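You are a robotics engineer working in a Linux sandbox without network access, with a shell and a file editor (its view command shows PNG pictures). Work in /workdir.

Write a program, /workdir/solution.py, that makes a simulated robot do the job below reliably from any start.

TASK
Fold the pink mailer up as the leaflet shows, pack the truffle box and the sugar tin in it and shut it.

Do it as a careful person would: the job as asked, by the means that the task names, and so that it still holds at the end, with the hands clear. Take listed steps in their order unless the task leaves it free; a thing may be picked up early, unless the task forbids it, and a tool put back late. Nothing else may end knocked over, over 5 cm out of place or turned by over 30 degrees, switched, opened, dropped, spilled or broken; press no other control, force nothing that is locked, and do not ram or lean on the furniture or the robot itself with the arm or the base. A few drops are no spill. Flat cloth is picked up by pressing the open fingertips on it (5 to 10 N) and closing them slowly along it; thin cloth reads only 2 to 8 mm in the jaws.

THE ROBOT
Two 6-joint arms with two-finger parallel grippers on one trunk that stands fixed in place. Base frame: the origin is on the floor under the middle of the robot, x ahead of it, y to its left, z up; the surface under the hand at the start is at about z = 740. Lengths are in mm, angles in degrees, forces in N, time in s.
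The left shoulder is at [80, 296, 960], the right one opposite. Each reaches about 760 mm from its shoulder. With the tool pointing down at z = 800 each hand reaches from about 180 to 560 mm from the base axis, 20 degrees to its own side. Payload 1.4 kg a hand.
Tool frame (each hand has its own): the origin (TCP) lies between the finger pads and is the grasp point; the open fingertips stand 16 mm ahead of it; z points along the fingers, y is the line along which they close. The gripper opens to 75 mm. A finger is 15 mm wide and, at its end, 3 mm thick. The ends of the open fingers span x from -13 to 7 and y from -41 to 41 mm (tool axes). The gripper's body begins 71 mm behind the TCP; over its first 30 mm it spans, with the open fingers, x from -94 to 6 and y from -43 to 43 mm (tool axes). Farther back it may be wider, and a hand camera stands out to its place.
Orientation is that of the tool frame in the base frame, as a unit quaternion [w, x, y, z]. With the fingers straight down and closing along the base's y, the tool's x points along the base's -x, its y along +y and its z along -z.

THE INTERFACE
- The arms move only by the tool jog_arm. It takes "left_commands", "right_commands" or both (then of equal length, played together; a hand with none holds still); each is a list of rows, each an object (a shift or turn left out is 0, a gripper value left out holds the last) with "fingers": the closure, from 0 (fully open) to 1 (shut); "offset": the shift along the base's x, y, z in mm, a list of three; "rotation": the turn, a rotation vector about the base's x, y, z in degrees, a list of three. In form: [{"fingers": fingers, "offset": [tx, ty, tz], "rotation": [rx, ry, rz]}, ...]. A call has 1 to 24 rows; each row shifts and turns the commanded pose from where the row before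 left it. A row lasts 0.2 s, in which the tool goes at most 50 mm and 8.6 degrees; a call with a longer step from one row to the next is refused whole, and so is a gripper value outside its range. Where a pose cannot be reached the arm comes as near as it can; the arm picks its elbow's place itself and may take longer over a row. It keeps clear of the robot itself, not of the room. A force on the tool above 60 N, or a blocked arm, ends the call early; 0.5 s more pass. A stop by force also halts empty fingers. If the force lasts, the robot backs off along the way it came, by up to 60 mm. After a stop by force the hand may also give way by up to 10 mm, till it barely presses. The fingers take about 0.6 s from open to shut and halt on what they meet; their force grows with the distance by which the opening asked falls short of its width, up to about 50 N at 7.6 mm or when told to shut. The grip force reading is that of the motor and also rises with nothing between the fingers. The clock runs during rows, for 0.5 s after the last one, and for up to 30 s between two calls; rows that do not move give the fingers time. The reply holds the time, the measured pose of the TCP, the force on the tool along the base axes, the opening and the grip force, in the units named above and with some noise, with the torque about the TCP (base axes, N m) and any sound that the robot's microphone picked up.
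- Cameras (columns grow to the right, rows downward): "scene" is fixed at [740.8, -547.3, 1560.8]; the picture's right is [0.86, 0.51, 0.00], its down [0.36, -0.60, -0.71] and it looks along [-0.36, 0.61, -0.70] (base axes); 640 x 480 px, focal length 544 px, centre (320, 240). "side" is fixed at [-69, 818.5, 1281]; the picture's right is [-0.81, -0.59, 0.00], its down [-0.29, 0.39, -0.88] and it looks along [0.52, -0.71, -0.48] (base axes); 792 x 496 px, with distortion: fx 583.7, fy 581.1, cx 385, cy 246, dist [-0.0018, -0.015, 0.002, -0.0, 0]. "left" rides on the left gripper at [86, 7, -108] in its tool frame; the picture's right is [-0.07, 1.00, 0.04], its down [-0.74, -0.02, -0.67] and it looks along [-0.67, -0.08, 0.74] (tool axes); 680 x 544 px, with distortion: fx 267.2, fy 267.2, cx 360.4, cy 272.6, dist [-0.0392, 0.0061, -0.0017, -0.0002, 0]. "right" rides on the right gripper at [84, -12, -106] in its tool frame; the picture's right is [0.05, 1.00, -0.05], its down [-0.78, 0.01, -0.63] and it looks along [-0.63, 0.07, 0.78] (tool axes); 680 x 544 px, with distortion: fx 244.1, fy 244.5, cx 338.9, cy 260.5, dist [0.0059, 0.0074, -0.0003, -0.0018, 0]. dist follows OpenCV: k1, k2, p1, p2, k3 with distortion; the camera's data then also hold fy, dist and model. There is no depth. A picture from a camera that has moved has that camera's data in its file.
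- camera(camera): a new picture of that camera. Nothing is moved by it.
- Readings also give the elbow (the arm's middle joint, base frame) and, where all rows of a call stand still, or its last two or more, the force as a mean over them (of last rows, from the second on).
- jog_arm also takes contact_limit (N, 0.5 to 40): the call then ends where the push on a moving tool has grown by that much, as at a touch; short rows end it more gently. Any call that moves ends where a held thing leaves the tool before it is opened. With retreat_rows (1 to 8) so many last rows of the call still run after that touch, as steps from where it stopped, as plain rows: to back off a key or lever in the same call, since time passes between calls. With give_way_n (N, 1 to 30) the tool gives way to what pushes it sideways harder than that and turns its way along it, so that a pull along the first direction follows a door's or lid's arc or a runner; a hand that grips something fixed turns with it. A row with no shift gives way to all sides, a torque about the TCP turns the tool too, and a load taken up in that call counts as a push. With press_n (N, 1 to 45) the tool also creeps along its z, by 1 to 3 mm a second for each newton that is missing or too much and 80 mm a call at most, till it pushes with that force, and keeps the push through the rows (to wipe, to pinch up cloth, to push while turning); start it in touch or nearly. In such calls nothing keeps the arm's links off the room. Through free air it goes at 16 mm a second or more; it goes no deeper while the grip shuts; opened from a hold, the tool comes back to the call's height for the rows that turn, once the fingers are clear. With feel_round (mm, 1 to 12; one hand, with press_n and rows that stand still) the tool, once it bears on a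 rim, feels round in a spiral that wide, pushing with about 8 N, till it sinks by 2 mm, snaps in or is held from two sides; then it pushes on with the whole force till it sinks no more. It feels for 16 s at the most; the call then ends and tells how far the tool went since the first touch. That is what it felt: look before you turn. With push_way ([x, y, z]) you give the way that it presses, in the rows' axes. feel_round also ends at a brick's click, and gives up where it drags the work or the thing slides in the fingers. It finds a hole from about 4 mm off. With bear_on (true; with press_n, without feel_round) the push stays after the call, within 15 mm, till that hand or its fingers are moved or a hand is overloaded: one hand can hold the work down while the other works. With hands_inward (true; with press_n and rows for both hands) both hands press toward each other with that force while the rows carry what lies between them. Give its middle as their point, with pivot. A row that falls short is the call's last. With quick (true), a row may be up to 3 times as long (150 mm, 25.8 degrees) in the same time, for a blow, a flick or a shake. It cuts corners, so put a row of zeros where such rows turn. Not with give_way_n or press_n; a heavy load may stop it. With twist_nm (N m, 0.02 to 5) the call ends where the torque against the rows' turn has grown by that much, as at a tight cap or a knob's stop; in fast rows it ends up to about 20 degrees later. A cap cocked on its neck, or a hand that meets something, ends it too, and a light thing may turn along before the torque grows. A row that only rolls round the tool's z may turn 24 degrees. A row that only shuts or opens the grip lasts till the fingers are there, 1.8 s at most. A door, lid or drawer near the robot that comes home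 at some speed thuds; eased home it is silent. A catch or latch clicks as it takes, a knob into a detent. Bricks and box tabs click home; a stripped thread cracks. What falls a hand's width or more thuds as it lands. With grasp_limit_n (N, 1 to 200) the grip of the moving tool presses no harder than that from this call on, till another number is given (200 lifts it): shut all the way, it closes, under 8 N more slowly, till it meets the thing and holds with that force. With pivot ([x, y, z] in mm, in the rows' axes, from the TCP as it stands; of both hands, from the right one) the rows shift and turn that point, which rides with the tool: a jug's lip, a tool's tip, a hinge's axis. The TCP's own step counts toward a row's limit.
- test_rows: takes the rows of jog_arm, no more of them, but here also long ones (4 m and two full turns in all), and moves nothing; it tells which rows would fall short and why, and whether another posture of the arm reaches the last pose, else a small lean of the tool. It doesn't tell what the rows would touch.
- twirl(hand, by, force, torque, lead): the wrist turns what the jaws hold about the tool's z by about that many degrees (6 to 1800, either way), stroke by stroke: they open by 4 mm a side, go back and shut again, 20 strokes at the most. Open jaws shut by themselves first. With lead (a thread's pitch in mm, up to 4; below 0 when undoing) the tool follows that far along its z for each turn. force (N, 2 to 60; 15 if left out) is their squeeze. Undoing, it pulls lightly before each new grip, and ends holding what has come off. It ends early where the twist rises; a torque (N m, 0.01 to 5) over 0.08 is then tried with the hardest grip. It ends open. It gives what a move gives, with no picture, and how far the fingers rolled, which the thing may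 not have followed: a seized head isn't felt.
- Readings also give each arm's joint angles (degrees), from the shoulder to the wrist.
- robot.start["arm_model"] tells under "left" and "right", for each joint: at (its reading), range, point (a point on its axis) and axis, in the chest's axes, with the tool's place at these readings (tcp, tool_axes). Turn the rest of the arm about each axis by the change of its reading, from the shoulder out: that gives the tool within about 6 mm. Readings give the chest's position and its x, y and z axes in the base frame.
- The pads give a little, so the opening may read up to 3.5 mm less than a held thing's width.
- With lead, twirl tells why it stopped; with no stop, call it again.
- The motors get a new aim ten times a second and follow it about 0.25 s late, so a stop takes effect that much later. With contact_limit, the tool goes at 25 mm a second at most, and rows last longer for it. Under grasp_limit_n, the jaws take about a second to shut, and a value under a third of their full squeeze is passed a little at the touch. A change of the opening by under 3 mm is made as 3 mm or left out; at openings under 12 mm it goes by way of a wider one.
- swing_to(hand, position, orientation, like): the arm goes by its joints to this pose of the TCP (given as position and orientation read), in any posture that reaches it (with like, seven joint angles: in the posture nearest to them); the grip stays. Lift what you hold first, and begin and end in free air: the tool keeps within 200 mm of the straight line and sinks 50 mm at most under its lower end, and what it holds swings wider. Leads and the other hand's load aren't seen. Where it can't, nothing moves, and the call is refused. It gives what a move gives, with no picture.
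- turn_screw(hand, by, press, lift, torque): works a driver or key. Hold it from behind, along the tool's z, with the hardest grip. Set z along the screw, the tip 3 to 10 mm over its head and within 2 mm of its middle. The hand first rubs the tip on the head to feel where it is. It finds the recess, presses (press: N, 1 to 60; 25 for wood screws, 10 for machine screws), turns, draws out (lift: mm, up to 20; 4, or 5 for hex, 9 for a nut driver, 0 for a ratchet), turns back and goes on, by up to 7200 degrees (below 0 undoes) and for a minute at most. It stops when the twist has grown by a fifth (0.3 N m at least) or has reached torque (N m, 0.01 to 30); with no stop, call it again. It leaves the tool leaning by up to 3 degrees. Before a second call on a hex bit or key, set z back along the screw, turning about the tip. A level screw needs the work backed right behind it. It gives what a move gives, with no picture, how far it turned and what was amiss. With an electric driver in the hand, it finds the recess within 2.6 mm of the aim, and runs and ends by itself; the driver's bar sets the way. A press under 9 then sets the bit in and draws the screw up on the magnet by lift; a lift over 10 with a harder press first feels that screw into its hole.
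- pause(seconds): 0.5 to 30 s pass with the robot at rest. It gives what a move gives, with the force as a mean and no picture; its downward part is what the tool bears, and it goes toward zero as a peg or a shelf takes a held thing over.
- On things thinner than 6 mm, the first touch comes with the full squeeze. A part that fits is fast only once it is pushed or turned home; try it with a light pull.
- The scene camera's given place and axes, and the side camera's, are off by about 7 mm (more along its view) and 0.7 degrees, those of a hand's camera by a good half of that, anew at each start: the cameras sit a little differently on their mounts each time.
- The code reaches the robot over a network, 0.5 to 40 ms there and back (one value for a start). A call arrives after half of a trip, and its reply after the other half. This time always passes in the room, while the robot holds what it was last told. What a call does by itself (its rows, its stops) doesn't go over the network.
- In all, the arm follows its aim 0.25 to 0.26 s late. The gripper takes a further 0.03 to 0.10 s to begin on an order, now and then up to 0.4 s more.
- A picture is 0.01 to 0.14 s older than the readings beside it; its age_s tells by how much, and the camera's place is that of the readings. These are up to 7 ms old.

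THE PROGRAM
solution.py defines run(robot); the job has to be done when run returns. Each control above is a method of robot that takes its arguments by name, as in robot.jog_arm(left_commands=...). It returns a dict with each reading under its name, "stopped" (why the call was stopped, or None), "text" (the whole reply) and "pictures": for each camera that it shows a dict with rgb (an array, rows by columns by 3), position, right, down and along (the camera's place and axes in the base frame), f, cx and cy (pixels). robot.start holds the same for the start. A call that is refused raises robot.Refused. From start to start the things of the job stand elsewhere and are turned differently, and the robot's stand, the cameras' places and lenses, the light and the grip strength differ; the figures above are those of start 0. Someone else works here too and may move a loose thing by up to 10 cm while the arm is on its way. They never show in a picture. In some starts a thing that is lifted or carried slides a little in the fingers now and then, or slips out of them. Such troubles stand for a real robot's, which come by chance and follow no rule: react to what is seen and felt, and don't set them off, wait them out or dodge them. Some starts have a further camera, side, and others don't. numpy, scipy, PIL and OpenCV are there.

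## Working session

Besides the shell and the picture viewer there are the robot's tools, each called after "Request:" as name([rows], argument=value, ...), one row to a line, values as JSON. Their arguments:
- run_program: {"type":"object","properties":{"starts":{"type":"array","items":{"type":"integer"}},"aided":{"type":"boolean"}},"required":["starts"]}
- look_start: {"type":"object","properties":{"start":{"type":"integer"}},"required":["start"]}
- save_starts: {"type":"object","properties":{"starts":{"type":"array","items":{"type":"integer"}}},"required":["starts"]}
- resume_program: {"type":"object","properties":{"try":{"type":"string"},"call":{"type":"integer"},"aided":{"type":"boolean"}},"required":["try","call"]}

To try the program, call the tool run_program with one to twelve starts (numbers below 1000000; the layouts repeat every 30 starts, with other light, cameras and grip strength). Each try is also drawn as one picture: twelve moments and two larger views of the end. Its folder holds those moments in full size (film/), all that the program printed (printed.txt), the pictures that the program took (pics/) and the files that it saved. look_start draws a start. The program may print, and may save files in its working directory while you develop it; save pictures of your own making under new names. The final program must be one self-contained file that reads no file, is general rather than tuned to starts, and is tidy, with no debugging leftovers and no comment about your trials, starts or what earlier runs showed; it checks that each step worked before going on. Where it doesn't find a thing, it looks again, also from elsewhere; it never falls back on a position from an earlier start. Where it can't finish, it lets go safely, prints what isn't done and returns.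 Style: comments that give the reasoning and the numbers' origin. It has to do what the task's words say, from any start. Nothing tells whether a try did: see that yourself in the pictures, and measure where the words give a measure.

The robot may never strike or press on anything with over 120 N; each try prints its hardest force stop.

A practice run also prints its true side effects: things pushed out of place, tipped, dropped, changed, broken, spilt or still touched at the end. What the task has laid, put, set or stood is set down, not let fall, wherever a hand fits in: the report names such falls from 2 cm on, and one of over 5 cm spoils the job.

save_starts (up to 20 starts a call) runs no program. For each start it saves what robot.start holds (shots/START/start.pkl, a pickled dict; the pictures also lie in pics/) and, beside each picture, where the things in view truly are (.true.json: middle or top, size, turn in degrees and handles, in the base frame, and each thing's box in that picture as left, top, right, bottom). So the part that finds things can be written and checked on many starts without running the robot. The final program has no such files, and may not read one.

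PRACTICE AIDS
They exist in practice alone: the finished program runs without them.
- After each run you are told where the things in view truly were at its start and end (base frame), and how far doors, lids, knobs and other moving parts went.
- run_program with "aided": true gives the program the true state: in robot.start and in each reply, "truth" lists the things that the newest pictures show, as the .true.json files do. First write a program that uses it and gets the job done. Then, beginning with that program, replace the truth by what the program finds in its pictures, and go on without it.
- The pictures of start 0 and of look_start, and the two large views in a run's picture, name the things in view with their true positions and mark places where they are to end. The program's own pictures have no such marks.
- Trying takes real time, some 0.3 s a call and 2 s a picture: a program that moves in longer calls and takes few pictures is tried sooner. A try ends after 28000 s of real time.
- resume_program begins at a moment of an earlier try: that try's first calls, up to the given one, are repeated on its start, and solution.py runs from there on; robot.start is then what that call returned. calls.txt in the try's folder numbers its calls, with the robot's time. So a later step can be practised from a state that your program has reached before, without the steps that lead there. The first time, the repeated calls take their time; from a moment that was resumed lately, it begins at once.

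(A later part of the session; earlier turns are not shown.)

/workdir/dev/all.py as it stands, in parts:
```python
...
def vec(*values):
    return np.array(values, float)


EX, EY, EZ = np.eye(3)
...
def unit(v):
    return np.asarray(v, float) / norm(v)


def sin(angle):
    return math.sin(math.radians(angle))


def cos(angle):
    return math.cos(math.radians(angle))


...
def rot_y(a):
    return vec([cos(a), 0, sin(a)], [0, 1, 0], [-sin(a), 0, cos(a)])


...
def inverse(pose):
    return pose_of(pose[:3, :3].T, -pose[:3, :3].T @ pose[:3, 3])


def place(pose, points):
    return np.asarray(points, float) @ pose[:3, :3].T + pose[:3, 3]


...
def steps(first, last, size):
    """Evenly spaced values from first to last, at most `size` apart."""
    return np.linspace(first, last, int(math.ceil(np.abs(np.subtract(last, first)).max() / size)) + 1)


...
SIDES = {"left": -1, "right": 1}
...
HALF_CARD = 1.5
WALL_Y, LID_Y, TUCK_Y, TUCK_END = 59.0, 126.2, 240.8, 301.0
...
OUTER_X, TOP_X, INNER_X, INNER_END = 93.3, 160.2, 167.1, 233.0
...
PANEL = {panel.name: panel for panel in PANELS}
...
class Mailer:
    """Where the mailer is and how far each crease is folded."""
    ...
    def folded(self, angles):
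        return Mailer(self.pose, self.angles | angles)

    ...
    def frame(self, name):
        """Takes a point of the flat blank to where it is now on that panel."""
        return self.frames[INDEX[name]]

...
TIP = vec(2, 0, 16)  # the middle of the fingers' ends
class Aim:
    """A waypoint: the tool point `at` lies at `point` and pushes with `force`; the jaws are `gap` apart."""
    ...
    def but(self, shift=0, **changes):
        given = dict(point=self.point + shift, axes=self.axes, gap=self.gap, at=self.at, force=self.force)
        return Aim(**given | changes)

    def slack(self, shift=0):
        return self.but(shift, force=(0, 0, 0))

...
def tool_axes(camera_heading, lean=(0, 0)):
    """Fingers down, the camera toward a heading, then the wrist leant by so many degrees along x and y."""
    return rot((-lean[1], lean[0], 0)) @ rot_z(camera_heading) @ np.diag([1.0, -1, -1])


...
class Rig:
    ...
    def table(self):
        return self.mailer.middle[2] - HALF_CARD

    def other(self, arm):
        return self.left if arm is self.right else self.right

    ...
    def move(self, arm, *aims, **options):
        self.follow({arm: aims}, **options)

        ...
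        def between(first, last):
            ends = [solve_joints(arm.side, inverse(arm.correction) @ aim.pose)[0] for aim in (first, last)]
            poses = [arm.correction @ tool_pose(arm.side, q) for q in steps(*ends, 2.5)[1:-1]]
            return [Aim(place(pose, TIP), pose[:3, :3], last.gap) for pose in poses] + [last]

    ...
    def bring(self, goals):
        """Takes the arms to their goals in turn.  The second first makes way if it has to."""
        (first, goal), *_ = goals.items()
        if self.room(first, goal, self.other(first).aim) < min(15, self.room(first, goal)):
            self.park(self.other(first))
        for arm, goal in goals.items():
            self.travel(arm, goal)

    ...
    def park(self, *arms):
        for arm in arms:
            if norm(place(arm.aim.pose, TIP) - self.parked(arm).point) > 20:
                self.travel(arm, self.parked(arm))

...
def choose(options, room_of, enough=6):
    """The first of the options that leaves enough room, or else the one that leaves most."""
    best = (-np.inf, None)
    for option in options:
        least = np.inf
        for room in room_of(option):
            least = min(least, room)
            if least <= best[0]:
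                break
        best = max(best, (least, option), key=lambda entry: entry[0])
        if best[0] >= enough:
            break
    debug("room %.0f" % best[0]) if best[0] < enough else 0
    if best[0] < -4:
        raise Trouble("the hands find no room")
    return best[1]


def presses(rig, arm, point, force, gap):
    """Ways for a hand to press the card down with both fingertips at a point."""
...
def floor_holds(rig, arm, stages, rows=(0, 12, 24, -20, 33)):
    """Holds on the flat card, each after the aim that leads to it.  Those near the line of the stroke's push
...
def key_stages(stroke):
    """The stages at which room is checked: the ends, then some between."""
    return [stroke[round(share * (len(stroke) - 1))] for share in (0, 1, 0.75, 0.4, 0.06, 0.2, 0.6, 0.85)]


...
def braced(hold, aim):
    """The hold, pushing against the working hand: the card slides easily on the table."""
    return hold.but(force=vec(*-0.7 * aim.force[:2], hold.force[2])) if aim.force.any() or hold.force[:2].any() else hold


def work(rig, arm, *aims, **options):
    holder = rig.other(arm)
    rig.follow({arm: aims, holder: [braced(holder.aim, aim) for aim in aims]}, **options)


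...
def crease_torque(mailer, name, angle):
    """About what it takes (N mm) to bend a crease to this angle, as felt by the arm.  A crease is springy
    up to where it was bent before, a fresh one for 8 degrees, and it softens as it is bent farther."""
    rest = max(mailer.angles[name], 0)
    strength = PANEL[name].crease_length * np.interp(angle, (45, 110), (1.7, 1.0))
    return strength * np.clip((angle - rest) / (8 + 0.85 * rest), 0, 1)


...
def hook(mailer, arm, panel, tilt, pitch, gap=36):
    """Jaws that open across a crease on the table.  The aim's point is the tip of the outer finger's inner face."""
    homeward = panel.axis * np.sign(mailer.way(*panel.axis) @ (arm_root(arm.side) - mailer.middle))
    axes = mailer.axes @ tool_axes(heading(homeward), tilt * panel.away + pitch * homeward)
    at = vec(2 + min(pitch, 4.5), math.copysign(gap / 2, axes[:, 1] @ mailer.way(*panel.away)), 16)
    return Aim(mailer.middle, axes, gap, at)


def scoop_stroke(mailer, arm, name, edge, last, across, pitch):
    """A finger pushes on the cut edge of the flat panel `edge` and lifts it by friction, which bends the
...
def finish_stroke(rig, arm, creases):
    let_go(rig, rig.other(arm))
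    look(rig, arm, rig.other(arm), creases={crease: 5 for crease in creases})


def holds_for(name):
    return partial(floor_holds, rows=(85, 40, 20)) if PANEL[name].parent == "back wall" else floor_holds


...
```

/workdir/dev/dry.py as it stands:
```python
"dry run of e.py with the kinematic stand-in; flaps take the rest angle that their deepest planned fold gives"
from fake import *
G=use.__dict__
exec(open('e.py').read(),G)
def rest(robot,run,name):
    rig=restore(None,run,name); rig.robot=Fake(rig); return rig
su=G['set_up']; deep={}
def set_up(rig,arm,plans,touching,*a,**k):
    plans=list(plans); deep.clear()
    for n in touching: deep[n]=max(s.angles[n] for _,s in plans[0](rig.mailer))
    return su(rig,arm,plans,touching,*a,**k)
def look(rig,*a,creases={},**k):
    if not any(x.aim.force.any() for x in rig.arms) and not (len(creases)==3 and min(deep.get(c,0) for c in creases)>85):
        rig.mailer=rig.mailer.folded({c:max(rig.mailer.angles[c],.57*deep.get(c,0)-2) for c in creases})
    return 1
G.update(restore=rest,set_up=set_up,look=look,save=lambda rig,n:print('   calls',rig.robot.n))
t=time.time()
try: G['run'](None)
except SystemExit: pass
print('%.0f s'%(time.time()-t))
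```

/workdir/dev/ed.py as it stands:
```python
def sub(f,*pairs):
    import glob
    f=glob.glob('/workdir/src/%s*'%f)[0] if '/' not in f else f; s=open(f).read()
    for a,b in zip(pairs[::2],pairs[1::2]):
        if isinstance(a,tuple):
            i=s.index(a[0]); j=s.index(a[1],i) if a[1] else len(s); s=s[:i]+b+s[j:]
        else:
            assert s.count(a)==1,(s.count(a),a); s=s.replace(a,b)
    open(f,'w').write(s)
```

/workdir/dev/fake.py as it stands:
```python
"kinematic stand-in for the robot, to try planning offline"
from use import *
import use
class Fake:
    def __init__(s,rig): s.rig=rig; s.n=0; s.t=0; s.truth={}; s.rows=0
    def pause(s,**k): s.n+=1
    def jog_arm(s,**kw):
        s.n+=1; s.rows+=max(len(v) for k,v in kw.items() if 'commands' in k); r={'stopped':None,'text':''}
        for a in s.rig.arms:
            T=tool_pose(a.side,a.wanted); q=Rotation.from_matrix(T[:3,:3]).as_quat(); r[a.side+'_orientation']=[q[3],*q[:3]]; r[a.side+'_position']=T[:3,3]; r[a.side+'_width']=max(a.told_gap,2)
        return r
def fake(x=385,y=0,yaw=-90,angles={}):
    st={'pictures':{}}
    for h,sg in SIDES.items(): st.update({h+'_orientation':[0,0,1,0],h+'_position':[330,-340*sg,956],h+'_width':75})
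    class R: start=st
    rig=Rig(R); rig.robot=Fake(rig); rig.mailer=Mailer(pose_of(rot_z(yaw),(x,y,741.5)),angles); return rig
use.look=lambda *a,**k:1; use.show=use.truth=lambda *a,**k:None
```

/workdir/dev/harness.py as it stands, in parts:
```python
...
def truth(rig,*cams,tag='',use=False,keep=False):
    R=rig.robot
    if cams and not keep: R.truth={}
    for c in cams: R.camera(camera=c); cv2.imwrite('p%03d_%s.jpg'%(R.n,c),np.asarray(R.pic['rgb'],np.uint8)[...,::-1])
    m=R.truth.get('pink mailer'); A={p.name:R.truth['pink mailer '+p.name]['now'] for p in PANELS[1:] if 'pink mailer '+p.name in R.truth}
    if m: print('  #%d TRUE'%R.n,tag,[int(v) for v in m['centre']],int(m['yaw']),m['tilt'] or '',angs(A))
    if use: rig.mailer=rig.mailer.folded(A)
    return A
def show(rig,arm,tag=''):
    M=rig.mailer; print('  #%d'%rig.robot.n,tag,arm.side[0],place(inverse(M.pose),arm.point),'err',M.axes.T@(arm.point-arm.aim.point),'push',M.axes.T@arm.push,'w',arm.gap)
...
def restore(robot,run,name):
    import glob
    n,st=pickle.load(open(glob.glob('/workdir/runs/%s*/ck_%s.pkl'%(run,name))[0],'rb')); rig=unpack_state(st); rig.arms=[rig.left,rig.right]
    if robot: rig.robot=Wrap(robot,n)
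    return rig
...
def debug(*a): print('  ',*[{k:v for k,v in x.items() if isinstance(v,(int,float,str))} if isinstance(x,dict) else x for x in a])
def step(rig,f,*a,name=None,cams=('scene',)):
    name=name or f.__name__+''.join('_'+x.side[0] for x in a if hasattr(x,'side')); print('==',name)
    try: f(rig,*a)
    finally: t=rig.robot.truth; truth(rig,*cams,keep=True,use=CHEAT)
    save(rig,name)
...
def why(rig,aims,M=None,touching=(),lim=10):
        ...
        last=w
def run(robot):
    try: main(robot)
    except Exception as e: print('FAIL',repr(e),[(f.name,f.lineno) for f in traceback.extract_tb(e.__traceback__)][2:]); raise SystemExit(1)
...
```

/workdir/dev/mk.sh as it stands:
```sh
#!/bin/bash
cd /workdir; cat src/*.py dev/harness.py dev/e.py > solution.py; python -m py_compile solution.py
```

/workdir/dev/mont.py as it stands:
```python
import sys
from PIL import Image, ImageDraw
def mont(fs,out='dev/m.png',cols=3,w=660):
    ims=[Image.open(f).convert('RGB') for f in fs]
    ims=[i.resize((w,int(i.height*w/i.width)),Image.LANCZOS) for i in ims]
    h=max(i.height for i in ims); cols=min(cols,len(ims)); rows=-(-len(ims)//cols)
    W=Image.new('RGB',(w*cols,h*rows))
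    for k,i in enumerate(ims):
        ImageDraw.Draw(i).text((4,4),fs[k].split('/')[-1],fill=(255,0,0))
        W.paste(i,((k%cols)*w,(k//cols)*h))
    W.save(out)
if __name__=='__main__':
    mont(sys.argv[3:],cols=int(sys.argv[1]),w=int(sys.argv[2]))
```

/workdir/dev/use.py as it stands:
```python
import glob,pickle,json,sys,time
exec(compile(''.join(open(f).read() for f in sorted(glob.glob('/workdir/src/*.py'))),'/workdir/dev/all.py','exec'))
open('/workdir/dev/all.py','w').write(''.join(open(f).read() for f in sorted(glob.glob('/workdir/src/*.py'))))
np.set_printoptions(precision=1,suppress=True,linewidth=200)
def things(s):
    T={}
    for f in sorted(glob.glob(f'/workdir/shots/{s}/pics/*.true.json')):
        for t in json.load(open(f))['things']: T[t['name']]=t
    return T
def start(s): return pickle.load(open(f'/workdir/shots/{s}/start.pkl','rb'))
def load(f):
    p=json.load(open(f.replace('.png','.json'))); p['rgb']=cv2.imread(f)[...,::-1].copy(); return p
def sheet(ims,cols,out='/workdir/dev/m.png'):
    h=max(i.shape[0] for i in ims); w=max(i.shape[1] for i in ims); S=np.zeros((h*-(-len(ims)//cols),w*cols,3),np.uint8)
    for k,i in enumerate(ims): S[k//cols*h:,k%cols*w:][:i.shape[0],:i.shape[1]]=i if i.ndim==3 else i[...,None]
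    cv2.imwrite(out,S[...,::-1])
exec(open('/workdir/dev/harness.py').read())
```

```bash
cd /workdir/dev
cat > t.py <<'E'
from ed import sub
sub('h_',('def floor_holds','    twists = '),'''def floor_holds(rig, arm, stages, rows=(0, 12, 24, -20, 33), columns=(0, 20, -20, 45, -45, 70, -70)):
    """Holds on the flat card, each after the aim that leads to it.  Those near the line of the stroke's push
    come first; with open jaws and 30 N a hold stands about 1 N m of twist."""
    points = [rig.mailer.point(x * arm.sign, y, HALF_CARD) for y in rows for x in columns]
''',('def key_stages','def set_up'),'''def coarse_first(stroke):
    """The stages in the order in which room is checked: the ends, then ever more between."""
    return [stroke[0], stroke[-1], *(stroke[k] for k in sorted(range(1, len(stroke) - 1), key=lambda k: -(k & -k)))]


''','key_stages(plan','coarse_first(plan',
'''def let_go(''','''def drive(rig, arm, aims, parts, most, **options):
    """Works through the aims in some parts.  Creases differ, so the push that was missing at the end of one
    part, up to `most`, is added in the next."""
    ways, extra = [unit(way + 1e-9) for way in np.gradient([aim.point for aim in aims], axis=0)], 0
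    for part in [*np.array_split(range(len(aims)), parts), [-1]]:
        work(rig, arm, *(aims[k].but(force=aims[k].force + extra * ways[k]) for k in part), **options)
        extra = np.clip((arm.push - aims[part[-1]].force) @ ways[part[-1]], 0, most)
        if CHUNK: show(rig, arm); truth(rig, arm.side)


def let_go(''')
sub('i_',('def crease_torque','def hook'),'''def crease_torque(mailer, name, angle):
    """About what it takes (N mm) to bend a crease to this angle, as felt by the arm.  A crease is springy
    up to where it was bent before, a fresh one for 8 degrees, and it softens as it is bent farther."""
    rest = max(mailer.angles[name], 0)
    strength = PANEL[name].crease_length * np.interp(angle, (45, 110), (1.8, 1.0)) * (0.6 if "inner" in name else 1)
    return strength * np.clip((angle - rest) / ((30 if "inner" in name else 8) + 0.85 * rest), 0, 1)


def side_angles(side, outer, top, inner):
    return {f"{side} outer wall": outer, f"{side} wall top": top, f"{side} inner wall": inner}


''',('def scoop_stroke','def fold_stroke'),'''def scoop_stroke(mailer, arm, name, last, across, pitch):
    """A fingertip pushes on the cut edge of a flat flap and lifts it by friction.  That is about 0.65, so the
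    push is some three times the lift.  As the flap gets steep, the finger slides down behind it."""
    panel = PANEL[name]
    spot, finger = panel.spot(panel.length, across), hook(mailer, arm, panel, 4, pitch)
    push = 4.5 + 1.8 * crease_torque(Mailer(mailer.pose), name, 30) / panel.length
    stages = []
    for angle in np.r_[0:10:2.5, steps(10, last, 5)]:
        state = mailer.folded({name: angle})
        lean = push * np.interp(angle, (20, 50, 65), (1, 0.5, 0))
        force = state.way(*(crease_torque(mailer, name, angle) / panel.length * EZ - lean * panel.away), on=name)
        point = state.point(*spot, on=name) - np.interp(angle, (50, 80), (0, 12)) * EZ
        stages.append((finger.but(point=point, force=force), state))
    behind = mailer.way(*panel.away)
    rest = mailer.folded({name: last / 2})
    return [(stages[0][0].slack(8 * behind + 30 * EZ), mailer), *stages,
            *((finger.but(point=rest.point(*spot, on=name) + 10 * behind + height * EZ), rest) for height in (0, 30))]


''',('def plough','def finish_stroke'),'',
('def scoop(','def fold_over'),'''def scoop(rig, arm, name, last, acrosses, seconds=0.5):
    """Lifts a flat flap off the table."""
    plans = (partial(scoop_stroke, arm=arm, name=name, last=last, across=across, pitch=pitch)
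             for pitch in (0, 8, 16) for across in acrosses)
    start, at_edge, *aims, beside, above = set_up(rig, arm, plans, [name], holds_for(name))
    behind = rig.mailer.way(*PANEL[name].away)
    # The fingertip sticks to the table, so it may only just touch it on its way to the edge.
    outside = at_edge.slack(5 * behind)
    work(rig, arm, start, outside.but(6 * EZ), outside.but(-1.5 * EZ), speed=12)
    floor = np.clip((arm.point - outside.point)[2] - 1.5, -4, 0) * EZ
    work(rig, arm, at_edge.but(floor, force=at_edge.force - 2.5 * EZ), speed=4, rest=2)
    show(rig, arm)
    found = floor + behind * np.clip((arm.point - at_edge.point) @ behind, -5, 1)
    drive(rig, arm, [aim.but(found) for aim in aims], 1, 1.5, speed=12)
    rig.robot.pause(seconds=seconds)
    work(rig, arm, beside, above, speed=15)
    finish_stroke(rig, arm, [name])


''','''    scoop(rig, arm, "front wall", "front wall", 38, acrosses)''','''    scoop(rig, arm, "front wall", 45, acrosses)''',
'scoop(rig, arm, name, name, 45, [85])','scoop(rig, arm, name, 50, [85])',
'''    scoop(rig, arm, f"{arm.side} outer wall", f"{arm.side} inner wall", 50, [0])
''','''    scoop(rig, arm, f"{arm.side} inner wall", 95, [0, -15], 5)


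def raise_stroke(mailer, side, last, lean, slant):
    """Takes the inner wall by its faces and pulls the outer wall up by it, till the hand leans inward by `lean`."""
    outer, top, name = side_angles(side, 0, 0, 0)
    panel, fold = PANEL[name], mailer.angles[name]
    z, x = -panel.away * cos(slant) + EY * sin(slant), -EY * cos(slant) - panel.away * sin(slant)

    def stage(angle, gap, off=0, pull=0):
        state = mailer.folded({outer: angle, name: min(fold, 90 + lean - angle - mailer.angles[top])})
        point = state.point(*panel.spot(42, 0) + HALF_CARD * EZ - off * z, on=name)
        force = state.way(0, 0, pull * crease_torque(mailer, outer, angle) / (INNER_X - OUTER_X), on=outer)
        return Aim(point, state.frame(name)[:3, :3] @ np.c_[x, np.cross(z, x), z], gap, force=force), state

    first, rest = mailer.angles[outer], 0.58 * last
    return [stage(first, 26, 40), stage(first, 26), *(stage(angle, 0, pull=1) for angle in steps(first, last, 6)),
            *(stage(angle, 0) for angle in steps(last - 8, rest, 8)), stage(rest, 36), stage(rest, 36), stage(rest, 36, 45)]


def raise_side(rig, arm):
    walls = list(side_angles(arm.side, 0, 0, 0))
    plans = (partial(raise_stroke, side=arm.side, last=88, lean=lean, slant=slant) for lean in (25, 15, 5) for slant in (10, 32))
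    start, astride, *aims = set_up(rig, arm, plans, walls)
    highest = max(k for k, aim in enumerate(aims) if aim.force.any())
    rig.move(arm, start, astride, speed=15)
    rig.move(arm, aims[0], rest=3)
    drive(rig, arm, aims[:highest + 1], 3, 3)
    rig.robot.pause(seconds=6)
    work(rig, arm, *aims[highest + 1:])
    finish_stroke(rig, arm, walls)
''',
'set_up(rig, arm, plans, [name])\n    deepest = int','set_up(rig, arm, plans, [name], partial(floor_holds, columns=(70, 130)))\n    deepest = int',
('def ear_stroke',None),'''def ear_stroke(mailer, side, tilt, first, last):
    """Takes a back ear by its faces and pulls the back wall up by it.  The ear swivels in the grip.
    From 60 degrees on the grip lies in front of the crease, and a push straight down will do."""
    ear = f"{side} back ear"

    def stage(angle, gap, off=0):
        state = mailer.folded({"back wall": angle, ear: np.interp(angle, (0, 60), (mailer.angles[ear], 90))})
        axes = mailer.axes @ tool_axes(-90, (0, -np.interp(angle, (30, 88), (12, tilt))))
        point = state.point(*PANEL[ear].spot(44, 88) + HALF_CARD * EZ, on=ear)
        lever = np.cross(mailer.way(1, 0, 0), point - mailer.point(0, WALL_Y, 0))
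        way = unit(lever) - EZ * np.interp(angle, (20, 45, 60), (0, 0.8, 8))
        force = way / (way @ lever) * (crease_torque(mailer, "back wall", angle) + 70) * (gap == 0)
        return Aim(point - off * axes[:, 2], axes, gap, force=force), state

    return [stage(first, 36, 45), stage(first, 36), *(stage(angle, 0) for angle in steps(first, last, 6))]


def raise_back_wall(rig, arm):
    """Leaves the hand holding the back wall upright and the tray down, both by the ear."""
    ear, first = f"{arm.side} back ear", max(rig.mailer.angles["back wall"], 0)
    plan = partial(ear_stroke, side=arm.side, tilt=38, first=first, last=62)
    start, astride, *aims = set_up(rig, arm, [plan], [ear])
    rig.move(arm, start, astride, speed=15)
    rig.move(arm, astride.but(gap=0), rest=5, grasp_limit_n=20)
    show(rig, arm)
    drive(rig, arm, aims, 3, 3)
    rest = [aim for aim, _ in plan(rig.mailer, first=62, last=90)[3:]]
    rig.move(arm, aims[-1].but(force=-15 * EZ))
    rig.mailer = rig.mailer.folded({"back wall": 65, ear: 90})
    let_go(rig, rig.other(arm))
    rig.park(rig.other(arm))
    show(rig, arm); truth(rig, "scene")
    rig.move(arm, *(aim.but(force=-13 * EZ) for aim in rest))
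    show(rig, arm)
    rig.mailer = rig.mailer.folded({"back wall": 90})


def roll_stroke(mailer, side, across, slant):
    """One finger pushes a side up till it leans on the front and back walls, and tips the inner wall over the
    ears.  With the other finger behind the outer wall it then rolls the inner wall down and pinches it home."""
    parent, top, name = side_angles(side, 0, 0, 0)
    sign, first, bent = SIDES[side], mailer.angles[parent], mailer.angles[top] + mailer.angles[name]

    def stage(outer, fold, off=(0, 0)):
        at_top = np.interp(fold, (bent, 120, 180), (mailer.angles[top], 30, 90))
        state = mailer.folded(side_angles(side, outer, at_top, fold - at_top))
        radius, lean = np.interp(fold, (60, 120), (42, 45)), np.interp(outer + fold, (90, 200, 270), (25, 12, 0))
        point = state.point(*PANEL[name].spot(radius + off[0], across) - off[1] * EZ, on=name)
        behind = OUTER_X + HALF_CARD + np.interp(fold, (70, 105, 174, 180), (10, 0, 0, -10))
        gap = max(0, behind - sign * place(inverse(mailer.pose), point)[0]) / cos(lean) if fold > 75 else 60
        push = crease_torque(mailer, name, fold) / radius * np.interp(fold, (100, 140), (1, 0))
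        drag = crease_torque(mailer, parent, outer) / 150 * np.interp(fold, (80, 110), (1, 0))
        return Aim(point, mailer.axes @ rot_y(sign * lean) @ tool_axes(-90, (0, -slant)), gap, (2, sign * gap / 2, 16),
                   state.way(*(push * EZ + drag * PANEL[name].away), on=name)), state

    home = stage(90, 180)
    opened = home[0].but(at=TIP, gap=34).but(-sign * 5 * mailer.axes[:, 0] * -1)
    return [stage(first, bent, (50, 12)), stage(first, bent, (0, 12)),
            *(stage(*angles) for angles in steps((first, bent), (90, max(bent, 70)), 6)),
            *(stage(90, fold) for fold in steps(max(bent, 70) + 8, 174, 8)), *[(opened.but(gap=0), home[1])] * 4,
            (opened, home[1]), (opened, home[1]), (opened.but(-75 * opened.axes[:, 2]), home[1])]


def roll_side(rig, arm):
    walls = side_angles(arm.side, 90, 90, 90)
    plans = (partial(roll_stroke, side=arm.side, across=across, slant=slant) for across in (0, -10) for slant in (32, 40))
    aims = set_up(rig, arm, plans, [*walls, f"{arm.side} front ear", f"{arm.side} back ear"])
    work(rig, arm, *aims, speed=16)
    rig.mailer = rig.mailer.folded(walls)
    look(rig, arm, creases={wall: 5 for wall in walls})
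''')
E
python t.py; cat > e.py <<'E'
CHEAT=True; VERBOSE=False
QUIET='lfe lbe'.split()
def main(robot):
    global CHUNK
    rig=restore(robot,'038_start21','crease_front_ear_r'); L,R=rig.arms
    CHUNK=99
    step(rig,crease_side,R); step(rig,raise_side,R); step(rig,raise_back_wall,L); CHUNK=3; step(rig,roll_side,R)
E
sed -i 's/ and not (len(creases)==3 and min(deep.get(c,0) for c in creases)>85)//' dry.py; python dry.py; python - <<'E'
from fake import *
rig=fake(angles={**side_angles('right',50,2,45)})
for a,s in roll_stroke(rig.mailer,'right',0,32)[::2]: print(place(inverse(s.pose),a.point),place(inverse(s.pose)@a.pose,a.at*vec(1,-1,1)),round(a.gap),s.axes.T@a.force)
E
```

```text
== crease_side_r
   {'name': 'right inner wall', 'last': 95, 'across': 0, 'pitch': 0} [20.  0.] [ 1.9  4.3 -8.8]
   calls 12
== raise_side_r
   {'side': 'right', 'last': 88, 'lean': 25, 'slant': 10} [-20.   0.] [ 6.4 -0.1 -7.7]
   calls 24
== raise_back_wall_l
   room -7
FAIL Trouble('the hands find no room') [('step', 69), ('raise_back_wall', 1246), ('set_up', 11), ('set_up', 1000), ('choose', 950)]
2 s
[142.7   0.  149.6] [197.5   0.  125.1] 60 [-0.1  0.  -0. ]
[136.9   0.   98.6] [191.7   0.   74. ] 60 [-0.1  0.  -0. ]
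[111.7   0.  103.8] [167.3   0.   81.2] 60 [-0.4  0.   0.1]
[ 86.7   0.  102.5] [143.1   0.   82. ] 60 [-0.8  0.  -0. ]
[63.2  0.  95.3] [120.3   0.   77. ] 60 [-1.  -0.  -0.3]
[50.  0. 84.] [102.5   0.   69.1] 55 [-1.  -0.  -0.9]
[47.2  0.  71.8] [97.9  0.  59.3] 52 [-0.3 -0.  -1.3]
[47.9  0.  59.3] [94.8  0.  49.3] 48 [ 0.4 -0.  -1. ]
[52.   0.  47.2] [94.8  0.  40.3] 43 [ 0.3 -0.  -0.4]
[59.   0.  36.6] [94.8  0.  32.5] 36 [0. 0. 0.]
[68.7  0.  28.3] [94.8  0.  26.6] 26 [0. 0. 0.]
[80.2  0.  23. ] [94.8  0.  22.8] 15 [0. 0. 0.]
[89.9  0.  21.9] [89.9  0.  21.9] 0 [0. 0. 0.]
[89.9  0.  21.9] [89.9  0.  21.9] 0 [0. 0. 0.]
[89.9  0.  21.9] [89.9  0.  21.9] 34 [0. 0. 0.]
```

```bash
cd /workdir/dev; cat > t.py <<'E'
from ed import sub
sub('h_','''    debug("room %.0f" % best[0]) if best[0] < enough else 0
''','''    explain(*best) if best[0] < enough else 0
''')
sub('./harness.py','def run(robot):','''def explain(room,option):
    import sys
    f=sys._getframe(2).f_locals; print('   room %.0f'%room)
    if 'holder' not in f: return
    rig,arm=f['rig'],f['arm']
    if option is None: return
    plan,_,above,hold=option; W=[(why(rig,{arm:aim,rig.other(arm):braced(hold,aim)},st,f['touching'],6),i) for i,(aim,st) in enumerate(plan(rig.mailer))]
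    print('  ',min(((int(w.split()[0]),i,w) for w,i in W if w),default='')[1:],place(inverse(rig.mailer.pose),hold.point)[:2],rig.mailer.axes.T@hold.axes[:,2]*10)
def run(robot):''')
E
python t.py; python dry.py
```

```text
== crease_side_r
   {'name': 'right inner wall', 'last': 95, 'across': 0, 'pitch': 0} [20.  0.] [ 1.9  4.3 -8.8]
   calls 12
== raise_side_r
   {'side': 'right', 'last': 88, 'lean': 25, 'slant': 10} [-20.   0.] [ 6.4 -0.1 -7.7]
   calls 24
== raise_back_wall_l
   room -7
   (13, '6 arms link-1 link-1') [ 45. -20.] [-1.5  2.1 -9.7]
FAIL Trouble('the hands find no room') [('step', 69), ('raise_back_wall', 1246), ('set_up', 11), ('set_up', 1000), ('choose', 950)]
2 s
```

```bash
cd /workdir/dev; cat > t.py <<'E'
from ed import sub
sub('./harness.py','''    print('  ',min(((int''','''    W+=[(why(rig,{arm:aim,rig.other(arm):above},st,f['touching'],6),'above') for aim,st in coarse_first(plan(rig.mailer))[:2]]
    W=[(w,str(i)) for w,i in W]
    print('  ',min(((int''')
E
python t.py; python dry.py | tail -4; cat > t.py <<'E'
from fake import *
rig=restore(None,'038_start21','crease_front_ear_r'); L,R=rig.arms
rig.mailer=rig.mailer.folded(side_angles('right',48,2,50))
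st=ear_stroke(rig.mailer,'left',38,0,62)
out=[]
for y in(-30,-20,0,20):
  for x in (0,20,45,70):
    for h in presses(rig,R,rig.mailer.point(x,y,1.5),25,70):
        w=min((why(rig,{L:a,R:hh},s,['left back ear'],99) for a,s in st[::4]+st[-1:] for hh in(braced(h,a),h.slack(25*EZ))),key=lambda w:int(w.split()[0]))
        out.append((int(w.split()[0]),x,y,str(rig.mailer.axes.T@h.axes[:,2]*10),w))
for o in sorted(out)[::-1][:8]: print(o)
print([rig.mailer.axes.T@a.force for a,s in st[2::2]])
E
python t.py
```

```text
   room -7
   ('above', '-7 arms link-1 link-1; -6 arms link-1 link-1') [ 45. -20.] [-1.5  2.1 -9.7]
FAIL Trouble('the hands find no room') [('step', 69), ('raise_back_wall', 1246), ('set_up', 11), ('set_up', 1000), ('choose', 950)]
2 s
(2, 20, 0, '[-3.8  5.2 -7.7]', '2 r fw h(-6,-68); 4 r own [ 43  45 124   3   1   2]; 8 r rfe h(46,-120)')
(-7, 45, -20, '[-1.5  2.1 -9.7]', '-7 arms link-1 link-1; -6 arms link-1 link-1; 25 r rbe f(4,5)')
(-8, 20, 20, '[-1.   6.3 -7.7]', '-8 arms link-1 link-1; -0 arms h(-34,-68) f(-82,-58); 28 r fw h(90,-116)')
(-9, 0, 0, '[-3.9  5.1 -7.7]', '-9 arms h(-6,-68) f(-82,-58); 2 r fw h(-6,-68); 7 r own [ 45  47 120   4   1   2]')
(-12, 45, 20, '[ 0.6  2.5 -9.7]', '-12 r rbe f(-21,-10); 13 r l f(-82,-58); 15 r rfe f(-4,-48)')
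(-12, 45, 0, '[-2.6  3.9 -8.8]', '-12 r rbe f(0,-19); 9 r rfe h(-6,-68); 15 arms h(-6,-68) f(-82,-58)')
(-12, 45, 0, '[-1.4  2.2 -9.7]', '-12 r rbe f(-1,-33); 8 arms link-1 link-1; 18 r l f(-82,-58)')
(-12, 45, 0, '[-0.4  2.6 -9.7]', '-12 r rbe f(-52,-43); 6 r rfe f(-4,-48); 10 arms link-1 link-1')
[array([ 0. , -1.1,  0.7]), array([-0. , -6.9,  2.8]), array([ 0. , -7.5,  0.8]), array([-0. , -7.5, -3.4]), array([ 0. , -6.2, -6.7]), array([  0. ,  -1.9, -13.5])]
```

```bash
cd /workdir/dev; cat > t.py <<'E'
from ed import sub
sub('i_',('def ear_stroke','def roll_stroke'),'''def ear_grip(mailer, side, angle, gap, off=0):
    """A stage with the jaws on a back ear, while the back wall stands at this angle.  The ear swivels in
    the grip, and the hand leans away from the lid as that comes up."""
    ear = f"{side} back ear"
    state = mailer.folded({"back wall": angle, ear: np.interp(angle - mailer.angles["back wall"], (0, 30), (mailer.angles[ear], 90))})
    axes = mailer.axes @ tool_axes(-90, (0, -np.interp(angle, (45, 88), (5, 38))))
    return Aim(state.point(*PANEL[ear].spot(44, 85) + HALF_CARD * EZ, on=ear) - off * axes[:, 2], axes, gap), state


def pull_stroke(mailer, side, last):
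    """Pulls the back wall up by an ear."""
    first, rest, stages = max(mailer.angles["back wall"], 0), 0.58 * last, []
    for angle in steps(first, last, 6):
        aim, state = ear_grip(mailer, side, angle, 0)
        lever = np.cross(mailer.way(1, 0, 0), aim.point - mailer.point(0, WALL_Y, 0))
        way = unit(lever) - EZ * np.interp(angle, (20, 60), (0, 1.5))
        stages.append((aim.but(force=way / (way @ lever) * (crease_torque(mailer, "back wall", angle) + 70)), state))
    return [ear_grip(mailer, side, first, 36, 45), ear_grip(mailer, side, first, 36), *stages,
            *(ear_grip(mailer, side, angle, 0) for angle in steps(last - 8, rest, 8)),
            *(ear_grip(mailer, side, rest, 30, off) for off in (0, 0, 45))]


def crease_back_wall(rig, arm):
    plans = (partial(pull_stroke, side=arm.side, last=last) for last in (68, 60))
    start, astride, *aims = set_up(rig, arm, plans, [f"{arm.side} back ear"])
    highest = max(k for k, aim in enumerate(aims) if aim.force.any())
    rig.move(arm, start, astride, speed=15)
    rig.move(arm, astride.but(gap=0), rest=5, grasp_limit_n=20)
    drive(rig, arm, aims[:highest + 1], 3, 3)
    rig.robot.pause(seconds=5)
    work(rig, arm, *aims[highest + 1:], grasp_limit_n=200)
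    finish_stroke(rig, arm, ["back wall"])


def hold_back_wall(rig, arm):
    """Pushes a back ear down on the base.  That brings the back wall upright and holds the tray too."""
    first = rig.mailer.angles["back wall"]
    rig.bring({arm: ear_grip(rig.mailer, arm.side, first, 36, 45)[0]})
    rig.park(rig.other(arm))
    look(rig, arm)
    rig.move(arm, *(ear_grip(rig.mailer, arm.side, first, 36, off)[0] for off in (45, 0)), speed=15)
    rig.move(arm, arm.aim.but(gap=0), rest=3)
    force = rig.mailer.way(0, -2, -15)
    rig.move(arm, *(ear_grip(rig.mailer, arm.side, angle, 0)[0].but(force=force * np.interp(angle - first, (0, 20), (0.3, 1)))
                    for angle in steps(first, 90, 6)))
    rig.move(arm, arm.aim.but(force=-15 * EZ))
    show(rig, arm)
    rig.mailer = rig.mailer.folded({"back wall": 90, f"{arm.side} back ear": 90})


''')
E
python t.py; cat > e.py <<'E'
CHEAT=True; VERBOSE=False
QUIET='lfe lbe'.split()
def main(robot):
    global CHUNK
    rig=restore(robot,'038_start21','crease_back_ear_r'); L,R=rig.arms
    CHUNK=99; step(rig,crease_back_wall,L); step(rig,crease_front_ear,R)
    step(rig,crease_side,R); step(rig,raise_side,R); step(rig,hold_back_wall,L); CHUNK=3; step(rig,roll_side,R)
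E
sed -i 's/    for n in touching: deep/    for n in PANEL.keys()-{"base"}: deep/' dry.py; python dry.py; ./mk.sh
```

```text
== crease_back_wall_l
   {'side': 'left', 'last': 68} [0. 0.] [-6.4  0.6 -7.7]
   calls 13
== crease_front_ear_r
   {'name': 'right front ear', 'last': 150, 'radius': 40, 'across': -100, 'slant': 15, 'camera_side': -1} [-130.    0.] [ 4.5 -1.2 -8.8]
   calls 24
== crease_side_r
   {'name': 'right inner wall', 'last': 95, 'across': 0, 'pitch': 0} [0. 0.] [ 1.9  1.8 -9.7]
   calls 35
== raise_side_r
   {'side': 'right', 'last': 88, 'lean': 25, 'slant': 10} [-45.   0.] [ 5.9  2.6 -7.7]
   calls 47
== hold_back_wall_l
   calls 53
== roll_side_r
   {'side': 'right', 'across': 0, 'slant': 32} [-90.  15.] [ 0.   6.2 -7.9]
   calls 64
3 s
```

Request:
resume_program(try="038_start21", call=129, aided=true)

```text
start 21: the program ran to its end; ended at 430 s after 114 calls; force stops 0; side effects: gift left back ear is still touched; gift right inner is still touched; picture: runs/040_start21/film.png
truly, at the start (base frame, mm): pink mailer middle [382.0, 38.0, 747.0], turned -86.0 degrees; truffle box middle [544.0, 301.0, 755.0], turned 23.0 degrees; pink mailer inside top [386.0, 38.0, 748.0], turned -86.0 degrees; sugar tin middle [346.0, -356.0, 754.0], turned 160.0 degrees; pink mailer right front ear middle [300.0, -85.0, 747.0], turned to -0.0 degrees (shut 90.0, open 0.0); pink mailer right wall top middle [394.0, -126.0, 746.0], turned to 0.0 degrees (shut 90.0, open 0.0); pink mailer right outer wall middle [392.0, -89.0, 747.0], turned to -0.0 degrees (shut 90.0, open 0.0); pink mailer right inner wall middle [397.0, -162.0, 746.0], turned to 0.0 degrees (shut 90.0, open 0.0); copper post middle [259.0, 445.0, 776.0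], turned 49.0 degrees; copper post middle [250.0, 502.0, 776.0], turned -23.0 degrees; copper post middle [292.0, 380.0, 776.0], turned -50.0 degrees; pink mailer front wall middle [290.0, 30.0, 747.0], turned to 0.0 degrees (shut 90.0, open 0.0); copper post middle [254.0, 605.0, 776.0], turned -49.0 degrees; pink mailer right back ear middle [482.0, -71.0, 747.0], turned to -0.0 degrees (shut 90.0, open 0.0); pink mailer back wall middle [474.0, 45.0, 747.0], turned to 0.0 degrees (shut 90.0, open 0.0); napkin holder middle [477.0, 493.0, 760.0], turned -79.0 degrees
truly, at the end (base frame, mm): pink mailer middle [388.0, 40.0, 747.0], turned -81.0 degrees; truffle box middle [544.0, 301.0, 755.0], turned 23.0 degrees; pink mailer inside top [392.0, 41.0, 748.0], turned -81.0 degrees; sugar tin middle [346.0, -356.0, 754.0], turned 160.0 degrees; pink mailer left back ear middle [440.0, 140.0, 787.0], turned to 89.3 degrees (shut 90.0, open 0.0); pink mailer right inner wall middle [404.0, -66.0, 832.0], turned to 4.3 degrees (shut 90.0, open 0.0); pink mailer right front ear middle [363.0, -56.0, 783.0], turned to 88.4 degrees (shut 90.0, open 0.0); pink mailer right wall top middle [408.0, -89.0, 804.0], turned to 71.0 degrees (shut 90.0, open 0.0); pink mailer left outer wall middle [368.0, 166.0, 747.0], turned to 0.6 degrees (shut 90.0, open 0.0); pink mailer right outer wall middle [405.0, -71.0, 774.0], turned to 54.3 degrees (shut 90.0, open 0.0); pink mailer left wall top middle [363.0, 202.0, 747.0], turned to 0.1 degrees (shut 90.0, open 0.0); pink mailer left front ear middle [305.0, 145.0, 778.0], turned to -1.3 degrees (shut 90.0, open 0.0); pink mailer back wall middle [472.0, 53.0, 768.0], turned to 39.8 degrees (shut 90.0, open 0.0); pink mailer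 front wall middle [323.0, 30.0, 779.0], turned to 78.4 degrees (shut 90.0, open 0.0); pink mailer left lid wing middle [525.0, 170.0, 826.0], turned to -0.0 degrees (shut 90.0, open 0.0); pink mailer right back ear middle [468.0, -38.0, 787.0], turned to 90.6 degrees (shut 90.0, open 0.0)
truly, parts that move: pink mailer right front ear turns from 90 (shut) to 0 (open) degrees: -0 at the start, -2.1 to 150.2 on the way, 88.4 at the end; pink mailer right wall top turns from 90 (shut) to 0 (open) degrees: 0 at the start, 0 to 99.8 on the way, 71 at the end; pink mailer right outer wall turns from 90 (shut) to 0 (open) degrees: -0 at the start, -0 to 92.2 on the way, 54.3 at the end; pink mailer right inner wall turns from 90 (shut) to 0 (open) degrees: 0 at the start, -3.6 to 15 on the way, 4.3 at the end; pink mailer front wall turns from 90 (shut) to 0 (open) degrees: 0 at the start, 0 to 135.5 on the way, 78.4 at the end; pink mailer right back ear turns from 90 (shut) to 0 (open) degrees: -0 at the start, -0 to 158.2 on the way, 90.6 at the end; pink mailer back wall turns from 90 (shut) to 0 (open) degrees: 0 at the start, 0 to 40.4 on the way, 39.8 at the end; pink mailer left inner wall turns from 90 (shut) to 0 (open) degrees: -0 at the start, -0 to -0 on the way, -0 at the end
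 0.9 -2.5] w 2.2
  #201 TRUE  [388, 37, 748] -82 1 fw=76 bw=14 rfe=88 rbe=93 row=77 rwt=34 riw=-2
  #202  r [ 74.5  -4.  109. ] err [ 1.6 -4.  -0.7] push [-2.1  0.4  0.6] w 2.2
  #203 TRUE  [385, 38, 748] -84 2 fw=76 bw=14 rfe=98 rbe=93 row=92 rwt=26 riw=-4
  #204  r [ 74.5  -4.  109.1] err [ 1.6 -4.  -0.6] push [-2.1  0.4  0.6] w 2.2
  #205 TRUE  [385, 38, 748] -84 2 fw=76 bw=14 rfe=98 rbe=93 row=92 rwt=26 riw=-4
  #211 TRUE  [387, 39, 758] -84 12 fw=76 bw=14 rfe=88 rbe=93 row=51 rwt=45
CK raise_side_r call 211 t 396
== hold_back_wall_l
  #218  l [-83.9  37.4  47.9] err [ 6.1 22.4 21.9] push [  2.5   2.9 -22.3] w 1.9
  #219 TRUE  [386, 41, 747] -82  fw=76 bw=40 rfe=88 rbe=92 row=51
CK hold_back_wall_l call 219 t 412
== roll_side_r
   {'side': 'right', 'across': 0, 'slant': 32} [-90.  15.] [ 0.   6.2 -7.9]
  #222  r [124.   -1.5 104.5] err [-8.2 -1.5  4.1] push [-0.8 -0.4 -0.2] w 60.1
  #223 TRUE  [387, 41, 747] -82  bw=40 rfe=88 rbe=92 row=43 rwt=48 riw=1
  #224  r [ 89.8  -4.2 103.3] err [-4.8 -4.2 -0.8] push [-1.3  0.3 -0.9] w 60.1
  #225 TRUE  [387, 40, 747] -82  bw=40 rfe=88 rbe=92 row=43 rwt=48 riw=1
  #226  r [61.9 -2.1 92.5] err [ 2.3 -2.1 -1.7] push [-2.3  0.2 -1.8] w 60.1
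  #227 TRUE  [387, 40, 747] -82  fw=76 bw=40 rfe=88 rbe=92 row=59 rwt=68 riw=3
  #228  r [53.8 -1.5 82.8] err [ 7.8 -1.5  5.9] push [-4.7  2.5 -6.8] w 56.2
  #229 TRUE  [387, 40, 746] -82  fw=76 bw=40 rfe=91 rbe=92 row=64 rwt=96 riw=4
  #230  r [55.9 -0.1 78.6] err [ 8.6 -0.1 19.6] push [ -7.4   6.9 -14.6] w 52.4
  #231 TRUE  [387, 40, 746] -82  fw=76 bw=40 rfe=94 rbe=93 row=65 rwt=99 riw=1
  #232  r [55.5  0.6 76.2] err [ 0.4  0.6 34.6] push [ -8.7  11.1 -21.7] w 42.7
  #233 TRUE  [387, 40, 746] -82  fw=76 bw=40 rfe=96 rbe=94 row=65 rwt=100
  #234  r [58.6  1.  75.1] err [-10.1   1.   46.8] push [ -8.3  14.9 -28.7] w 30.8
  #235 TRUE  [387, 40, 746] -82  fw=76 bw=40 rfe=95 rbe=94 row=65 rwt=98 riw=2
  #236  r [74.9  1.  73.7] err [-15.    1.   51.8] push [ -5.2  17.  -32.4] w 15.8
  #237 TRUE  [387, 40, 746] -82  fw=77 bw=40 rfe=79 rbe=85 row=57 rwt=95 riw=8
  #238  r [75.   0.9 73.6] err [-14.9   0.9  51.7] push [ -5.2  17.  -32.5] w 15.8
  #239 TRUE  [387, 40, 746] -82  fw=77 bw=40 rfe=79 rbe=85 row=57 rwt=95 riw=8
  #240  r [ 95.5 -35.9  87.9] err [5.6 3.9 2.4] push [-1.  -0.6 -0.4] w 33.8
  #241 TRUE  [388, 40, 747] -81  fw=78 bw=40 rfe=88 rbe=91 row=54 rwt=71 riw=4
  #243 TRUE  [388, 40, 747] -81  fw=78 bw=40 rfe=88 rbe=91 row=54 rwt=71 riw=4
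CK roll_side_r call 243 t 429
```

```bash
cd /workdir; head -46 runs/040_start21/printed.txt | cut -c1-120; cd runs/040_start21; python ../../dev/mont.py 2 500 p137_left.jpg p139_left.jpg 2>&1 | tail -1; ls p1[34]*
```

```text
== crease_back_wall_l
   {'side': 'left', 'last': 68} [0. 0.] [-6.4  0.6 -7.7]
  #138  l [-87.8  73.9  47.5] err [ 1.6  7.8 -3.1] push [-0.6 -9.3  3. ] w 2.4
  #139 TRUE  [384, 37, 746] -84  fw=80 bw=12 rfe=-1 rbe=93
  #140  l [-87.1  68.1  48.7] err [ 2.9 22.1 -0.7] push [ -0.  -10.6  -5.3] w 2.5
  #141 TRUE  [384, 37, 746] -84  fw=80 bw=19 rfe=-1 rbe=93
  #142  l [-86.3  50.5  49.4] err [ 3.7 22.6  8.8] push [ 0.6 -8.1 -9.1] w 2.5
  #143 TRUE  [384, 37, 746] -84  fw=80 bw=37 rfe=-1 rbe=93
  #144  l [-86.2  50.8  49.5] err [ 3.8 22.9  8.9] push [ 0.7 -8.1 -9.2] w 2.5
  #145 TRUE  [384, 37, 746] -84  fw=80 bw=37 rfe=-1 rbe=93
  #151 TRUE  [385, 37, 754] -84 7 fw=77 bw=14 rfe=-1 rbe=93
CK crease_back_wall_l call 151 t 293
== crease_front_ear_r
   {'name': 'right front ear', 'last': 150, 'radius': 40, 'across': -100, 'slant': 15, 'camera_side': -1} [-130.   -0.] 
  #160  r [130.  -70.9  38.5] err [ 0.  -0.7 -1. ] push [ 0.6 -0.4  1.2] w 2.0
  #161  r [ 57.3 -50.7  45.8] err [ 2.  -0.7  1.1] push [-0.2  0.1 -0.3] w 2.0
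  #162 TRUE  [383, 36, 747] -84 1 fw=76 bw=14 rfe=150 rbe=93
  #163  r [ 57.3 -50.7  45.8] err [ 2.  -0.7  1.1] push [-0.2  0.1 -0.3] w 2.0
  #164 TRUE  [383, 36, 747] -84 1 fw=76 bw=14 rfe=150 rbe=93
  #165  r [ 89.7 -30.3 100.9] err [-0.3 -0.   1.1] push [-0.2  0.1 -0.7] w 24.0
  #166 TRUE  [383, 36, 746] -84  fw=76 bw=14 rfe=88 rbe=93
  #170 TRUE  [385, 36, 761] -84 14 fw=76 bw=14 rfe=88 rbe=93
CK crease_front_ear_r call 170 t 330
== crease_side_r
   {'name': 'right inner wall', 'last': 95, 'across': 0, 'pitch': 0} [-0.  0.] [ 1.9  1.8 -9.7]
  #178  r [231.9  -0.4  -0.5] err [-1.1 -0.4  1.9] push [-7.3  0.1 -3.9] w 36.5
  #179  r [177.2  -0.3  68.5] err [15.4 -0.3 15.5] push [-4.5 -0.  -7.2] w 36.2
  #180 TRUE  [383, 36, 746] -84  fw=76 bw=14 rfe=88 rbe=93 rwt=62 riw=15
  #180  r [177.2  -0.3  68.5] err [15.4 -0.3 15.5] push [-4.5 -0.  -7.2] w 36.2
  #181 TRUE  [383, 36, 746] -84  fw=76 bw=14 rfe=88 rbe=93 rwt=62 riw=15
  #182  r [157.7  -0.6  71.2] err [-4.1 -0.6 18.2] push [-2.9  0.4 -8.4] w 36.1
  #183 TRUE  [383, 36, 746] -84  fw=76 bw=14 rfe=88 rbe=93 rwt=80 riw=14
  #189 TRUE  [385, 36, 761] -84 14 fw=76 bw=14 rfe=88 rbe=93 rwt=48 riw=1
CK crease_side_r call 189 t 362
== raise_side_r
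   {'side': 'right', 'last': 88, 'lean': 25, 'slant': 32} [-20.   0.] [ 6.4  0.2 -7.7]
  #198  r [157.7   1.3  85.9] err [-2.9  1.3  5. ] push [-2.2  1.3 -0.4] w 2.2
  #199 TRUE  [388, 37, 747] -82 1 fw=76 bw=14 rfe=88 rbe=93 row=40 rwt=42 riw=-2
  #200  r [101.5   0.7 107.4] err [-10.9   0.7   4. ] push [-0.9  0.9 -2.5] w 2.2
  #201 TRUE  [388, 37, 748] -82 1 fw=76 bw=14 rfe=88 rbe=93 row=77 rwt=34 riw=-2
  #202  r [ 74.5  -4.  109. ] err [ 1.6 -4.  -0.7] push [-2.1  0.4  0.6] w 2.2
  #203 TRUE  [385, 38, 748] -84 2 fw=76 bw=14 rfe=98 rbe=93 row=92 rwt=26 riw=-4
  #204  r [ 74.5  -4.  109.1] err [ 1.6 -4.  -0.6] push [-2.1  0.4  0.6] w 2.2
  #205 TRUE  [385, 38, 748] -84 2 fw=76 bw=14 rfe=98 rbe=93 row=92 rwt=26 riw=-4
  #211 TRUE  [387, 39, 758] -84 12 fw=76 bw=14 rfe=88 rbe=93 row=51 rwt=45
CK raise_side_r call 211 t 396
FileNotFoundError: [Errno 2] No such file or directory: 'p137_left.jpg'
p139_left.jpg
p141_left.jpg
p143_left.jpg
p145_left.jpg
```

```bash
cd /workdir/dev
cat > t.py <<'E'
from ed import sub
sub('i_','''push is some three times the lift.  As the flap gets steep, the finger slides down behind it."""''','''push is some three times the lift."""''',
'np.interp(angle, (20, 50, 65), (1, 0.5, 0))','np.interp(angle, (25, 60), (1, 0.7))',
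'''        point = state.point(*spot, on=name) - np.interp(angle, (50, 80), (0, 12)) * EZ
        stages.append((finger.but(point=point, force=force), state))
    behind = mailer.way(*panel.away)
    rest = mailer.folded({name: last / 2})
    return [(stages[0][0].slack(8 * behind + 30 * EZ), mailer), *stages,
            *((finger.but(point=rest.point(*spot, on=name) + 10 * behind + height * EZ), rest) for height in (0, 30))]
''','''        stages.append((finger.but(point=state.point(*spot, on=name), force=force), state))
    # The flap follows the finger back, instead of snapping.
    behind, rest = mailer.way(*panel.away), mailer.folded({name: last / 2})
    back = [(aim.but(force=0.3 * aim.force), state) for aim, state in stages[::-2] if state.angles[name] > 0.6 * last]
    return [(stages[0][0].slack(8 * behind + 30 * EZ), mailer), *stages, *back,
            (finger.but(point=rest.point(*spot, on=name) + 10 * behind + 30 * EZ), rest)]
''',
'''    start, at_edge, *aims, beside, above = set_up(rig, arm, plans, [name], holds_for(name))
''','''    start, at_edge, *aims = set_up(rig, arm, plans, [name], holds_for(name))
    highest = int(np.argmax([aim.point[2] for aim in aims[:-1]]))
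''','for aim in aims], 1, 1.5, speed=12)','for aim in aims[:highest + 1]], 1, 1.5, speed=12)',
'work(rig, arm, beside, above, speed=15)','work(rig, arm, *aims[highest + 1:], speed=20)',
'unit(lever) - EZ * np.interp(angle, (20, 60), (0, 1.5))','unit(lever) - EZ * np.interp(angle, (40, 80), (0, 1.5))',
'(crease_torque(mailer, "back wall", angle) + 70)','(crease_torque(mailer, "back wall", angle) + 150)','for last in (68, 60)','for last in (90, 80)',
'stage(first, bent, (50, 12)), stage(first, bent, (0, 12))','stage(first, bent, (50, 18)), stage(first, bent, (0, 18))')
E
python t.py; sed -i 's/VERBOSE=False/VERBOSE=True/; s/CHUNK=99; step(rig,crease_back_wall,L);/CHUNK=99; step(rig,crease_back_wall,L); CHUNK=0; assert rig.mailer.angles["back wall"]>35;/' e.py; python dry.py; ./mk.sh
```

```text
== crease_back_wall_l
   {'side': 'left', 'last': 80} [0. 0.] [-6.4  0.6 -7.7]
   calls 13
== crease_front_ear_r
   {'name': 'right front ear', 'last': 150, 'radius': 40, 'across': -100, 'slant': 15, 'camera_side': -1} [-130.    0.] [ 4.5 -1.2 -8.8]
   calls 24
== crease_side_r
   {'name': 'right inner wall', 'last': 95, 'across': 0, 'pitch': 0} [-45.   0.] [ 1.7  1.9 -9.7]
   calls 35
== raise_side_r
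   {'side': 'right', 'last': 88, 'lean': 25, 'slant': 10} [-70. -20.] [ 4.7  0.4 -8.8]
   calls 47
== hold_back_wall_l
   calls 53
== roll_side_r
   {'side': 'right', 'across': 0, 'slant': 32} [-90.  15.] [ 0.   6.2 -7.9]
   calls 64
5 s
```

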